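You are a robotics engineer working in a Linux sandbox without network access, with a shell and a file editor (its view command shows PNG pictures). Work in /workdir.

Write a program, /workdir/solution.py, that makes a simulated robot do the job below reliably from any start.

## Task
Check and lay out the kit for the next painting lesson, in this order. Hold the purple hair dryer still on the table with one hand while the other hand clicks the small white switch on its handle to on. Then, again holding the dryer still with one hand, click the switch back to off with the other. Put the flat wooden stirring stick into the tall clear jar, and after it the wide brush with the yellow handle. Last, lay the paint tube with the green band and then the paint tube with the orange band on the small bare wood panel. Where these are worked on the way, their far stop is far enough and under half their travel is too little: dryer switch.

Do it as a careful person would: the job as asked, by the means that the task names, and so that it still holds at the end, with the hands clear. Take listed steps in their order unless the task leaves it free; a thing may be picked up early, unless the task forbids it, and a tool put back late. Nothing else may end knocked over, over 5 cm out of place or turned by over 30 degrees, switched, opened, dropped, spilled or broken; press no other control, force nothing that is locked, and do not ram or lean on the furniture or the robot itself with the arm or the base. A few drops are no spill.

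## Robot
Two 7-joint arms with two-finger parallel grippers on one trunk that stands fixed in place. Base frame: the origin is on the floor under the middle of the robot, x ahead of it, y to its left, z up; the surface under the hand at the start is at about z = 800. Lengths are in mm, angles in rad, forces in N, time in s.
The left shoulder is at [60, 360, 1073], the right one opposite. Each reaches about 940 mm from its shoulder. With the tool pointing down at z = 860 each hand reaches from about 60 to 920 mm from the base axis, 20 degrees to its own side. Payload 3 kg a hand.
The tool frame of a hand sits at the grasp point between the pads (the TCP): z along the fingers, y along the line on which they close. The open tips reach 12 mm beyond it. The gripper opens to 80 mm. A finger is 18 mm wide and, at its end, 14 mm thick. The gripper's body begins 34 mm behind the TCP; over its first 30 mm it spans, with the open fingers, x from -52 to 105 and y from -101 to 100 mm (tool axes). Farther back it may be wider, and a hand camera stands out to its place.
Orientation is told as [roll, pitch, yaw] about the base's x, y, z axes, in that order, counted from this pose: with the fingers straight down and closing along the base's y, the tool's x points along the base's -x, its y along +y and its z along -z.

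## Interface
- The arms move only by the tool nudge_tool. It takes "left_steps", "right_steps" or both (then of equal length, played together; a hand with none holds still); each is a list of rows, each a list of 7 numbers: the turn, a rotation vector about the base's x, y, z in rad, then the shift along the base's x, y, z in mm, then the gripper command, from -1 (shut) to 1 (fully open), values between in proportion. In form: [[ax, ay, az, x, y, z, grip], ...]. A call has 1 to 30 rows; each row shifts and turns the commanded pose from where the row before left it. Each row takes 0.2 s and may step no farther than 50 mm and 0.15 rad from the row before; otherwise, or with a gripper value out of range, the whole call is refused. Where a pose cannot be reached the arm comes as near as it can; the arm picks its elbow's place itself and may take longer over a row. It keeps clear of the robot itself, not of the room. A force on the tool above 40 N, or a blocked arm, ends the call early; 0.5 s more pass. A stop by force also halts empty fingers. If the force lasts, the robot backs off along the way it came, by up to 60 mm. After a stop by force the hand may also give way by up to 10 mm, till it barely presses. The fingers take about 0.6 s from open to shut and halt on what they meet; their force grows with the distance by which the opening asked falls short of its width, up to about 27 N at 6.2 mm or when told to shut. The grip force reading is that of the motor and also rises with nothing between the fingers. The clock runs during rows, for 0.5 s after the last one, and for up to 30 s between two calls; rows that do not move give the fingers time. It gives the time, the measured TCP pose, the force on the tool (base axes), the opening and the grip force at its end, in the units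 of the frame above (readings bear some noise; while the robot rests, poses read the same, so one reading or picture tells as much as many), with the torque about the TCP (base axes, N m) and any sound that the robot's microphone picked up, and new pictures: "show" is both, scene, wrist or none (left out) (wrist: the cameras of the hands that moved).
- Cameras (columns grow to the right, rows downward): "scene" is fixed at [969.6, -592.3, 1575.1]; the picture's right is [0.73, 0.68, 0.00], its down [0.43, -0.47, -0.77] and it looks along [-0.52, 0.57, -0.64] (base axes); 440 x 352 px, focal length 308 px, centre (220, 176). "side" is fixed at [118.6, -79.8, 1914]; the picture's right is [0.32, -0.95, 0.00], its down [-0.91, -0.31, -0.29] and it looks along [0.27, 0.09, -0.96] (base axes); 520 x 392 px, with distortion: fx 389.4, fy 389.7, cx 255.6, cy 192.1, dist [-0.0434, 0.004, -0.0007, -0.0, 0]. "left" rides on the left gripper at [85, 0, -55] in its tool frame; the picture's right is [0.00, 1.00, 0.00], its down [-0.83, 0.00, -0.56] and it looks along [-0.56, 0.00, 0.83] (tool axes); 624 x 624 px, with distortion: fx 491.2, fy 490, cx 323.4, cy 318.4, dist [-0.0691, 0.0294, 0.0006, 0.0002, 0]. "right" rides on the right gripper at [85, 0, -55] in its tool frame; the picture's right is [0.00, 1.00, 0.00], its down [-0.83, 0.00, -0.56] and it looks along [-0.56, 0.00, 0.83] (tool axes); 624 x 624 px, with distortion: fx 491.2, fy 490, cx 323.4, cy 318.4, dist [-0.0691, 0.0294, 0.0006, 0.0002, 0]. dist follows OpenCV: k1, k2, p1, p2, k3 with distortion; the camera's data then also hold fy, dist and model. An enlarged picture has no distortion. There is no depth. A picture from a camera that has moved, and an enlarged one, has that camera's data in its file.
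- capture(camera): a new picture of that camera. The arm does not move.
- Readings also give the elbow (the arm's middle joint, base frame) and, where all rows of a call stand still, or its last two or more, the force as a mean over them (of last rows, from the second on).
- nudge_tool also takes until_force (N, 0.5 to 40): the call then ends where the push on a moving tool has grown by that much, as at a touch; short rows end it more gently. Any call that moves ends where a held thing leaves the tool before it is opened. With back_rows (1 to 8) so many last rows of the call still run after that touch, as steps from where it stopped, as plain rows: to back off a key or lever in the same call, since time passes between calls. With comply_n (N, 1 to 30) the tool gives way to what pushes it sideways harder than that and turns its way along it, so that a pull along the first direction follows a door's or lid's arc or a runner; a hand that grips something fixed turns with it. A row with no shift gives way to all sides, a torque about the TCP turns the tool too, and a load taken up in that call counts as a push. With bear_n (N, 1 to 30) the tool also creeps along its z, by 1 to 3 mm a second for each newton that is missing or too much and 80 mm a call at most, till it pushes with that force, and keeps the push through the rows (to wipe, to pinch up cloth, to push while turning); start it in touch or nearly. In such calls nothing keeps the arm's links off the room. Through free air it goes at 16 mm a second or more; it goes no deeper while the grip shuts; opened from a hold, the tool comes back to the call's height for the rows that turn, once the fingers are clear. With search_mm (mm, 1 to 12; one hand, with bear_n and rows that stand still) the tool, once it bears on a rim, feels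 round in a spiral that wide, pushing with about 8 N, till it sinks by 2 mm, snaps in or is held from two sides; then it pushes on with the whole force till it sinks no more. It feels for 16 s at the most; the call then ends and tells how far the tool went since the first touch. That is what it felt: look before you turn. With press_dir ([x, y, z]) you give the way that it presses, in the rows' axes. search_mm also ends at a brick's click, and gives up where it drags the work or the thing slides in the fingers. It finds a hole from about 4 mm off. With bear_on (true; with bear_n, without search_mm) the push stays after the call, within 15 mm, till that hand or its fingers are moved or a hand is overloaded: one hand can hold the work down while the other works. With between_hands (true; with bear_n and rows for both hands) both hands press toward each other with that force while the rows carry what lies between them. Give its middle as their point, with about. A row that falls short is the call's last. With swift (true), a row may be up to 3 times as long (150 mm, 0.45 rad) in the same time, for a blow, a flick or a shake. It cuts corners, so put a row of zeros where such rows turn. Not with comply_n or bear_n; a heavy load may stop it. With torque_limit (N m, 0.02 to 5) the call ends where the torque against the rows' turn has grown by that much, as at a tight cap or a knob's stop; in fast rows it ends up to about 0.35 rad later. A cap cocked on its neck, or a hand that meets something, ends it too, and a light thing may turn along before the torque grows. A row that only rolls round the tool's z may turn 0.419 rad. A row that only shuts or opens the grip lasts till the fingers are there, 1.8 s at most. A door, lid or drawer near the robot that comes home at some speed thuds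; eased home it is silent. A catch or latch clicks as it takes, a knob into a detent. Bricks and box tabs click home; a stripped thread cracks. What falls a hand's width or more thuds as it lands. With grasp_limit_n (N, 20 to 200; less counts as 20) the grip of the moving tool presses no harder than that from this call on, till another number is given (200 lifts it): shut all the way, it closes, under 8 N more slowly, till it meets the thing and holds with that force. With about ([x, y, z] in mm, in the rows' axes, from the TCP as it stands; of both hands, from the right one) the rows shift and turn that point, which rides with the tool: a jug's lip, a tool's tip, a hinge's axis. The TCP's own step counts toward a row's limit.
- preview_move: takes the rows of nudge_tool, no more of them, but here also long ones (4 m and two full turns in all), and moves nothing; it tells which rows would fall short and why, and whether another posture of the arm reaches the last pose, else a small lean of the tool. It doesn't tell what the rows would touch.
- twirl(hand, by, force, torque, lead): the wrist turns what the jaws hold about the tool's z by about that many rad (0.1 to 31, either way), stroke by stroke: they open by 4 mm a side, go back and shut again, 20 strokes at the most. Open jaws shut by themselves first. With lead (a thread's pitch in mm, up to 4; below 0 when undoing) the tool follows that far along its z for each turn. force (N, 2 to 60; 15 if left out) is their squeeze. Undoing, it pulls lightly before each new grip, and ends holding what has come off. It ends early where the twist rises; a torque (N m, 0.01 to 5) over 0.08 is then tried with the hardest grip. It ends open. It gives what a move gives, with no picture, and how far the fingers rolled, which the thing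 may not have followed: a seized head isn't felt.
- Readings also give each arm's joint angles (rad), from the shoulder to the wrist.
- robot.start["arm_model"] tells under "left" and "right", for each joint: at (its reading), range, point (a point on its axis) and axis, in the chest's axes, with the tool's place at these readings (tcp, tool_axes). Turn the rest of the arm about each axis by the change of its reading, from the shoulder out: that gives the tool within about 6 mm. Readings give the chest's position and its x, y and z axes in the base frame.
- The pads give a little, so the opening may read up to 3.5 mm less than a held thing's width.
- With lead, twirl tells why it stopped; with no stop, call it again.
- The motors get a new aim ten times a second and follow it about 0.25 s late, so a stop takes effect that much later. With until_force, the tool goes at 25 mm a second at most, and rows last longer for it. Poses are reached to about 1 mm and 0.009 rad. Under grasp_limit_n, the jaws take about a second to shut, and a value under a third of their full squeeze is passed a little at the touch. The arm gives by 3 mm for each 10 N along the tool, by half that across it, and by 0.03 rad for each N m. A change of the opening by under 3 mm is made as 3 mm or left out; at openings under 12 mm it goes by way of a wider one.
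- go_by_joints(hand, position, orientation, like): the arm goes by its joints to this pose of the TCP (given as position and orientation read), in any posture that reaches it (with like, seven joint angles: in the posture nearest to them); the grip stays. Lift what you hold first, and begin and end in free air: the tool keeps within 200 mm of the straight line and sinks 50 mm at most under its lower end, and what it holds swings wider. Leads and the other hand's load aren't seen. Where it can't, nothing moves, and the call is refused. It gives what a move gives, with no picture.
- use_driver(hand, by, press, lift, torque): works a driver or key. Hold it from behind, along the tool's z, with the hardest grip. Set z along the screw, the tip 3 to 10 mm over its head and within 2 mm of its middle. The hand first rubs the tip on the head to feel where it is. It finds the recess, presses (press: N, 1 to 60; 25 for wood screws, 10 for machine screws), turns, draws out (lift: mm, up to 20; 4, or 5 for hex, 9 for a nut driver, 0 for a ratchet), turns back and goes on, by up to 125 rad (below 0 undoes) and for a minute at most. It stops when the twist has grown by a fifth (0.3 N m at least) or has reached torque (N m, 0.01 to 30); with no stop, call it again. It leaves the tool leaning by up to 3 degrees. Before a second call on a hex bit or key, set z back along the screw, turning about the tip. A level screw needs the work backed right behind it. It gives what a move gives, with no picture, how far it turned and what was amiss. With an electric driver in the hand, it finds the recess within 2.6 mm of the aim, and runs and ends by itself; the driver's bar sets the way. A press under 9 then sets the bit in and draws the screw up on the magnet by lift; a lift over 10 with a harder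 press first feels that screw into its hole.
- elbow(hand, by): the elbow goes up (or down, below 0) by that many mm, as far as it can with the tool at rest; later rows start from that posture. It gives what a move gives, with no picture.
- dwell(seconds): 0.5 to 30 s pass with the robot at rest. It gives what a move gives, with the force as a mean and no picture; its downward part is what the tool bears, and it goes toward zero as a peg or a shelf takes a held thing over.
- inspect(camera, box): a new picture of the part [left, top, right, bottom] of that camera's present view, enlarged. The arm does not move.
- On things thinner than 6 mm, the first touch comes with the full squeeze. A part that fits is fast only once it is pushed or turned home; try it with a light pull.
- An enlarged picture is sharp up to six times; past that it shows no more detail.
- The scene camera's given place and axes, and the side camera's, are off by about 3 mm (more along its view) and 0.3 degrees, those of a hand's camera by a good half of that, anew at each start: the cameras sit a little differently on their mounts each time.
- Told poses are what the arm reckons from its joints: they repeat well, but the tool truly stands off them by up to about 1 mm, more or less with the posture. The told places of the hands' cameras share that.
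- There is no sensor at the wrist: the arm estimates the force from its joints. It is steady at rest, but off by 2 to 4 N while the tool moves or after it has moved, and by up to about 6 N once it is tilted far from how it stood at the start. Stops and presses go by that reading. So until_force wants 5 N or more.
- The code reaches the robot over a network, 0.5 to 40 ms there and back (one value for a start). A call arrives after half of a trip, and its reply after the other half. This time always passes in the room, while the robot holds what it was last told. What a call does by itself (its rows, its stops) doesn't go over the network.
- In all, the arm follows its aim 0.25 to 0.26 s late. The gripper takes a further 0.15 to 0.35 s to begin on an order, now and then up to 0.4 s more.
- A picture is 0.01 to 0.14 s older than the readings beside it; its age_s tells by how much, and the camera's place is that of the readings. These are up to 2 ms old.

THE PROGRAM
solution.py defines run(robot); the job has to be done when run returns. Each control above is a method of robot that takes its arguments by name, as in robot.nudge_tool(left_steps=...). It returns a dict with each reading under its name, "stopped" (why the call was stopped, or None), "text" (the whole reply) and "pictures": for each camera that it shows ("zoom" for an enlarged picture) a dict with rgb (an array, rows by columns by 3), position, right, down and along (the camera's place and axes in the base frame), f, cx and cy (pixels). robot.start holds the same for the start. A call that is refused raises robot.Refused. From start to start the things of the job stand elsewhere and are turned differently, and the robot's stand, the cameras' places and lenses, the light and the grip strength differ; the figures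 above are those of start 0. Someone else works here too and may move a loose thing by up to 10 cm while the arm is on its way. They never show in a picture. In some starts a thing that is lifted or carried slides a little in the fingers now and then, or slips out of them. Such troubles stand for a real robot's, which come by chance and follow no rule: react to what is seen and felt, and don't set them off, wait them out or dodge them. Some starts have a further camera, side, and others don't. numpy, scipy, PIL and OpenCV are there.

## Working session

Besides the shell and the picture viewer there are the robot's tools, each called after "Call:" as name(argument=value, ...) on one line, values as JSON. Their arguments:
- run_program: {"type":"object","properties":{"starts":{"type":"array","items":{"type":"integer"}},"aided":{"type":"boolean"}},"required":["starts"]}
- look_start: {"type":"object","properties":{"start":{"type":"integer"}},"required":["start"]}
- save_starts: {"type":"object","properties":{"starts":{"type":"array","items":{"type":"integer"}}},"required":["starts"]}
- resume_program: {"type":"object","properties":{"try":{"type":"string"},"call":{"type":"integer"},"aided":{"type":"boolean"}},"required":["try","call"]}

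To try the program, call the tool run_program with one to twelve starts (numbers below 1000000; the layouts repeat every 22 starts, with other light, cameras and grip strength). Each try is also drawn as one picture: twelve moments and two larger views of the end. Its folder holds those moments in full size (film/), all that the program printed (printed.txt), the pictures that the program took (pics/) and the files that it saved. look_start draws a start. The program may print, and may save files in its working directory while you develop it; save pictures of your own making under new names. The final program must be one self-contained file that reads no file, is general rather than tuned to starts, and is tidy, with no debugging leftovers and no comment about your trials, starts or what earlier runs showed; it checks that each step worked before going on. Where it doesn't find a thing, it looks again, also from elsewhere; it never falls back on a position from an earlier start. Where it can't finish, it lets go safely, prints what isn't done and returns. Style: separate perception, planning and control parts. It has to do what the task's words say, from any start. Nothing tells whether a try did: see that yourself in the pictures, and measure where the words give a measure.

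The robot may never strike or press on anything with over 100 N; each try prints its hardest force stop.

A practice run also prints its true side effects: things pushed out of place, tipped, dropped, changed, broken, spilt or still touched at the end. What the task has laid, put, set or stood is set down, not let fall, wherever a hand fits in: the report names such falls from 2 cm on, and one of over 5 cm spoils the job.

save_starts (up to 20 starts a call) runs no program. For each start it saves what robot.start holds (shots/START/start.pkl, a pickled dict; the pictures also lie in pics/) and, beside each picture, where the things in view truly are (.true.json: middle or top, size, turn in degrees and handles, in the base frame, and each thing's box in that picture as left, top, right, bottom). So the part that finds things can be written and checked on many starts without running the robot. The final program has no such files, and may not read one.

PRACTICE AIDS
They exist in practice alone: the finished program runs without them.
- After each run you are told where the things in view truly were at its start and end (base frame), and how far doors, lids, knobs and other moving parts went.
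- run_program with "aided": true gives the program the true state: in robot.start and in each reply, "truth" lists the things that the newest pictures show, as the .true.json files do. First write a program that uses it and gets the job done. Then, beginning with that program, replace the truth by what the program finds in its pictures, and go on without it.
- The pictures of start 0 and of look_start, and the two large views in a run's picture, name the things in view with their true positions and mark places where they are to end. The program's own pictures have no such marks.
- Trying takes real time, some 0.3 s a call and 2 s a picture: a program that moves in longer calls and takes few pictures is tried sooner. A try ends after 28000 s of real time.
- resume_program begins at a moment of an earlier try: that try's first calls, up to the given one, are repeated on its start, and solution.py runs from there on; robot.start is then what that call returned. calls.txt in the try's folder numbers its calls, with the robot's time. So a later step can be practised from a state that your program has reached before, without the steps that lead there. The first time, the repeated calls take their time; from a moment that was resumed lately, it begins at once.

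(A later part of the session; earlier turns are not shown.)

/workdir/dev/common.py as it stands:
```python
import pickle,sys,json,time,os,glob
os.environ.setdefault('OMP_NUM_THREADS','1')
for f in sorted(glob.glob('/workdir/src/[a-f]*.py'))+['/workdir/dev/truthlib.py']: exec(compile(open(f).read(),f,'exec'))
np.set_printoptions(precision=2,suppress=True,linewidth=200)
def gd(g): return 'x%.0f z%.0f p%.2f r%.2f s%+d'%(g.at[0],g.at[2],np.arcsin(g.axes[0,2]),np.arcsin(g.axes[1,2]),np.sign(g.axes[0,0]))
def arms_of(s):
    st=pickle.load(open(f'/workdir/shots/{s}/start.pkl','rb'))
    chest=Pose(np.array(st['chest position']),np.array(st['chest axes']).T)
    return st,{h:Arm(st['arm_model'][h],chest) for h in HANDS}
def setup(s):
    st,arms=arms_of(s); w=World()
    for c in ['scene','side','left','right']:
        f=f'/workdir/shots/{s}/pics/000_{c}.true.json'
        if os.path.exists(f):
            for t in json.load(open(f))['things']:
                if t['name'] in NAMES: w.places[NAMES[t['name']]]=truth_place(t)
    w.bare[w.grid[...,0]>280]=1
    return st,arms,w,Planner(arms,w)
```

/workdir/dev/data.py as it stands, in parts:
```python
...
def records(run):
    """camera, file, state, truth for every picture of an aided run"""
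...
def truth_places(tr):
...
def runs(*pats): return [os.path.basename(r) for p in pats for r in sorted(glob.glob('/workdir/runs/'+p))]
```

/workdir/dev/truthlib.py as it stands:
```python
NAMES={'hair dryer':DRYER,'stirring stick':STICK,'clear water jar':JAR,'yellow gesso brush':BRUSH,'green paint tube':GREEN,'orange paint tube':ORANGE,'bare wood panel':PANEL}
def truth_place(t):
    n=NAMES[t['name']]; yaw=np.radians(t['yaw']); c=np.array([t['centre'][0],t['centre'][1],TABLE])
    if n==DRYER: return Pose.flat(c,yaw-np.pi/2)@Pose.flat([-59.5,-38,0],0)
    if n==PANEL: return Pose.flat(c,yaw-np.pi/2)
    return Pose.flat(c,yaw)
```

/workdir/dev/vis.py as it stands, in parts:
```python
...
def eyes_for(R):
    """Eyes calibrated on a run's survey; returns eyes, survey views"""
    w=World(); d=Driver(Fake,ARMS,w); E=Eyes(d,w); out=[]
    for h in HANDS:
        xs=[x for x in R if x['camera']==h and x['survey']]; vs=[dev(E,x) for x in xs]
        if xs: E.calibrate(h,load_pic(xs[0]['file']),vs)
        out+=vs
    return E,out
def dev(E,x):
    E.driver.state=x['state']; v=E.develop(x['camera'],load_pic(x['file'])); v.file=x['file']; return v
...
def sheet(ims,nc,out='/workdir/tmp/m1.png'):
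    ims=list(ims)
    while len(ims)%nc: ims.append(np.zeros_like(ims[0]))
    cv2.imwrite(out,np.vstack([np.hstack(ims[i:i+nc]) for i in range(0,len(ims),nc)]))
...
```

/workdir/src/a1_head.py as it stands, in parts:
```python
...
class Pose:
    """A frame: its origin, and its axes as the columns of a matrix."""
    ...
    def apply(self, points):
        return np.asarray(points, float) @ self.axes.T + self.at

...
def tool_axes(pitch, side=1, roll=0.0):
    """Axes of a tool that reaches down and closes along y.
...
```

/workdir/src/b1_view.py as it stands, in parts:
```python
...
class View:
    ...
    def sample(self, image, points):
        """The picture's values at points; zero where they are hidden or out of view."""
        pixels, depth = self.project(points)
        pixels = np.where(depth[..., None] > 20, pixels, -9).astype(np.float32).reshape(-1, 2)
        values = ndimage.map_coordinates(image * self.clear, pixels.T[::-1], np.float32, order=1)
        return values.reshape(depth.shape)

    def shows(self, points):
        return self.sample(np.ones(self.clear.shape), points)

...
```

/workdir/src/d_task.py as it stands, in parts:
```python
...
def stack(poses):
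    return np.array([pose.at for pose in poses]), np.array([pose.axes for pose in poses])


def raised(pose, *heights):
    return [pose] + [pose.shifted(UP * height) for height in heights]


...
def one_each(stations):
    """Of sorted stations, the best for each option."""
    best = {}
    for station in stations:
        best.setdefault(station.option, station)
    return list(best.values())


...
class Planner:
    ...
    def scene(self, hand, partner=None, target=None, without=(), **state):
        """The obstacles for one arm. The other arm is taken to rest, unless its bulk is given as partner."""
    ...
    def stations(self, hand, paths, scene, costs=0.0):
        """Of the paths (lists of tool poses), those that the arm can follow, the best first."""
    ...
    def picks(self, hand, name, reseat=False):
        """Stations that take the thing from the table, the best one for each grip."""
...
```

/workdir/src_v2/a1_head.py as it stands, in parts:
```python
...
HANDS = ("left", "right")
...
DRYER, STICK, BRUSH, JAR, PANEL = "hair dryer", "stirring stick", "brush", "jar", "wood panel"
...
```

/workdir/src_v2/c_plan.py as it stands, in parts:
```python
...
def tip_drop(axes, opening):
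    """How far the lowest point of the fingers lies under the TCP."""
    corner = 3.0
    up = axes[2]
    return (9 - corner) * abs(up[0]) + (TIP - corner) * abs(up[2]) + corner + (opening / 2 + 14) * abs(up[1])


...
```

```bash
cd /workdir && cat > dev/t_dbg.py <<'E'
exec(open('/workdir/dev/common.py').read())
st,arms,w,P=setup(14)
for n,p in w.places.items(): print(n,p.at,round(p.yaw,2))
del w.places[STICK]
for h in HANDS:
    print(h,[(gd(p.grip),round(p.cost,1)) for p in P.picks(h,BRUSH,True)], [(gd(p.grip),round(p.cost,1)) for p in P.picks(h,BRUSH)])
E
python dev/t_dbg.py
```

```text
hair dryer [ 483.09 -111.19  800.  ] 1.4
stirring stick [ 344. -135.  800.] -1.54
jar [446. 217. 800.] 0.45
brush [340. 205. 800.] -1.61
green paint tube [ 268. -175.  800.] 0.44
wood panel [748.   9. 800.] -3.09
orange paint tube [ 799. -144.  800.] 2.43
left [] []
right [] []
```

```bash
cd /workdir && cat > dev/t_dbg.py <<'E'
exec(open('/workdir/dev/common.py').read())
st,arms,w,P=setup(14)
del w.places[STICK]
def grip(along,pitch,side):
    axes=tool_axes(pitch,side); return Pose(np.array([along,0,tip_drop(axes,30)]),axes)
opts=[grip(a,p,s) for a in (-88,-80,-70,-50,28,50,66,85) for p in (0,-.3,.3,-.5,.5,-.7,.7,-.85,.85,1,-1) for s in (1,-1)]
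for h in HANDS:
    S=one_each(P.stations(h,[raised(w.places[BRUSH]@g,30,130) for g in opts],P.scene(h,target=BRUSH,opening=36.)))
    print(h,[(gd(opts[s.option]),round(s.cost,1)) for s in S])
E
python dev/t_dbg.py; python - <<'E'
exec(open('/workdir/dev/vis.py').read())
ims=[]
for r in runs('007_start12','007_start13','007_start17'):
    R=records(r); E,vs=eyes_for(R); best=None
    for x in R:
        if x['camera'] in HANDS and BRUSH in truth_places(x['truth']):
            T=truth_places(x['truth'])[BRUSH]; v=dev(E,x); p=T.apply([[40,0,4],[100,0,4]])
            if v.shows(p).min()>.9:
                d=np.linalg.norm(v.at-p[0])
                if best is None or d<best[0]: best=(d,v,T)
    _,v,T=best
    g=np.stack(np.meshgrid(np.arange(0,110,.2),np.arange(-25,25,.2),[5.]),-1)[:,:,0]
    ims.append(np.clip(np.stack([v.sample(v.rgb[...,k],T.apply(g)) for k in (2,1,0)],-1)*1.25,0,255).astype(np.uint8))
sheet(ims,3)
E
```

```text
left [('x85 z13 p-0.70 r0.00 s-1', 0.0), ('x66 z13 p-0.70 r0.00 s-1', 0.0), ('x85 z13 p-0.50 r0.00 s-1', 0.0), ('x66 z13 p-0.50 r0.00 s-1', 0.1), ('x85 z13 p-0.30 r0.00 s-1', 0.2), ('x50 z13 p-0.70 r0.00 s-1', 0.3), ('x66 z13 p-0.30 r0.00 s-1', 0.6), ('x50 z13 p-0.50 r0.00 s-1', 1.3)]
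right [('x85 z13 p-0.30 r0.00 s+1', 0.2), ('x66 z13 p-0.50 r0.00 s-1', 0.3), ('x85 z13 p-0.50 r0.00 s-1', 0.3), ('x85 z13 p-0.30 r0.00 s-1', 0.5), ('x85 z12 p0.00 r0.00 s-1', 0.6), ('x66 z13 p-0.30 r0.00 s-1', 0.7), ('x50 z13 p-0.50 r0.00 s-1', 1.4), ('x-88 z13 p0.30 r0.00 s+1', 1.4)]
```

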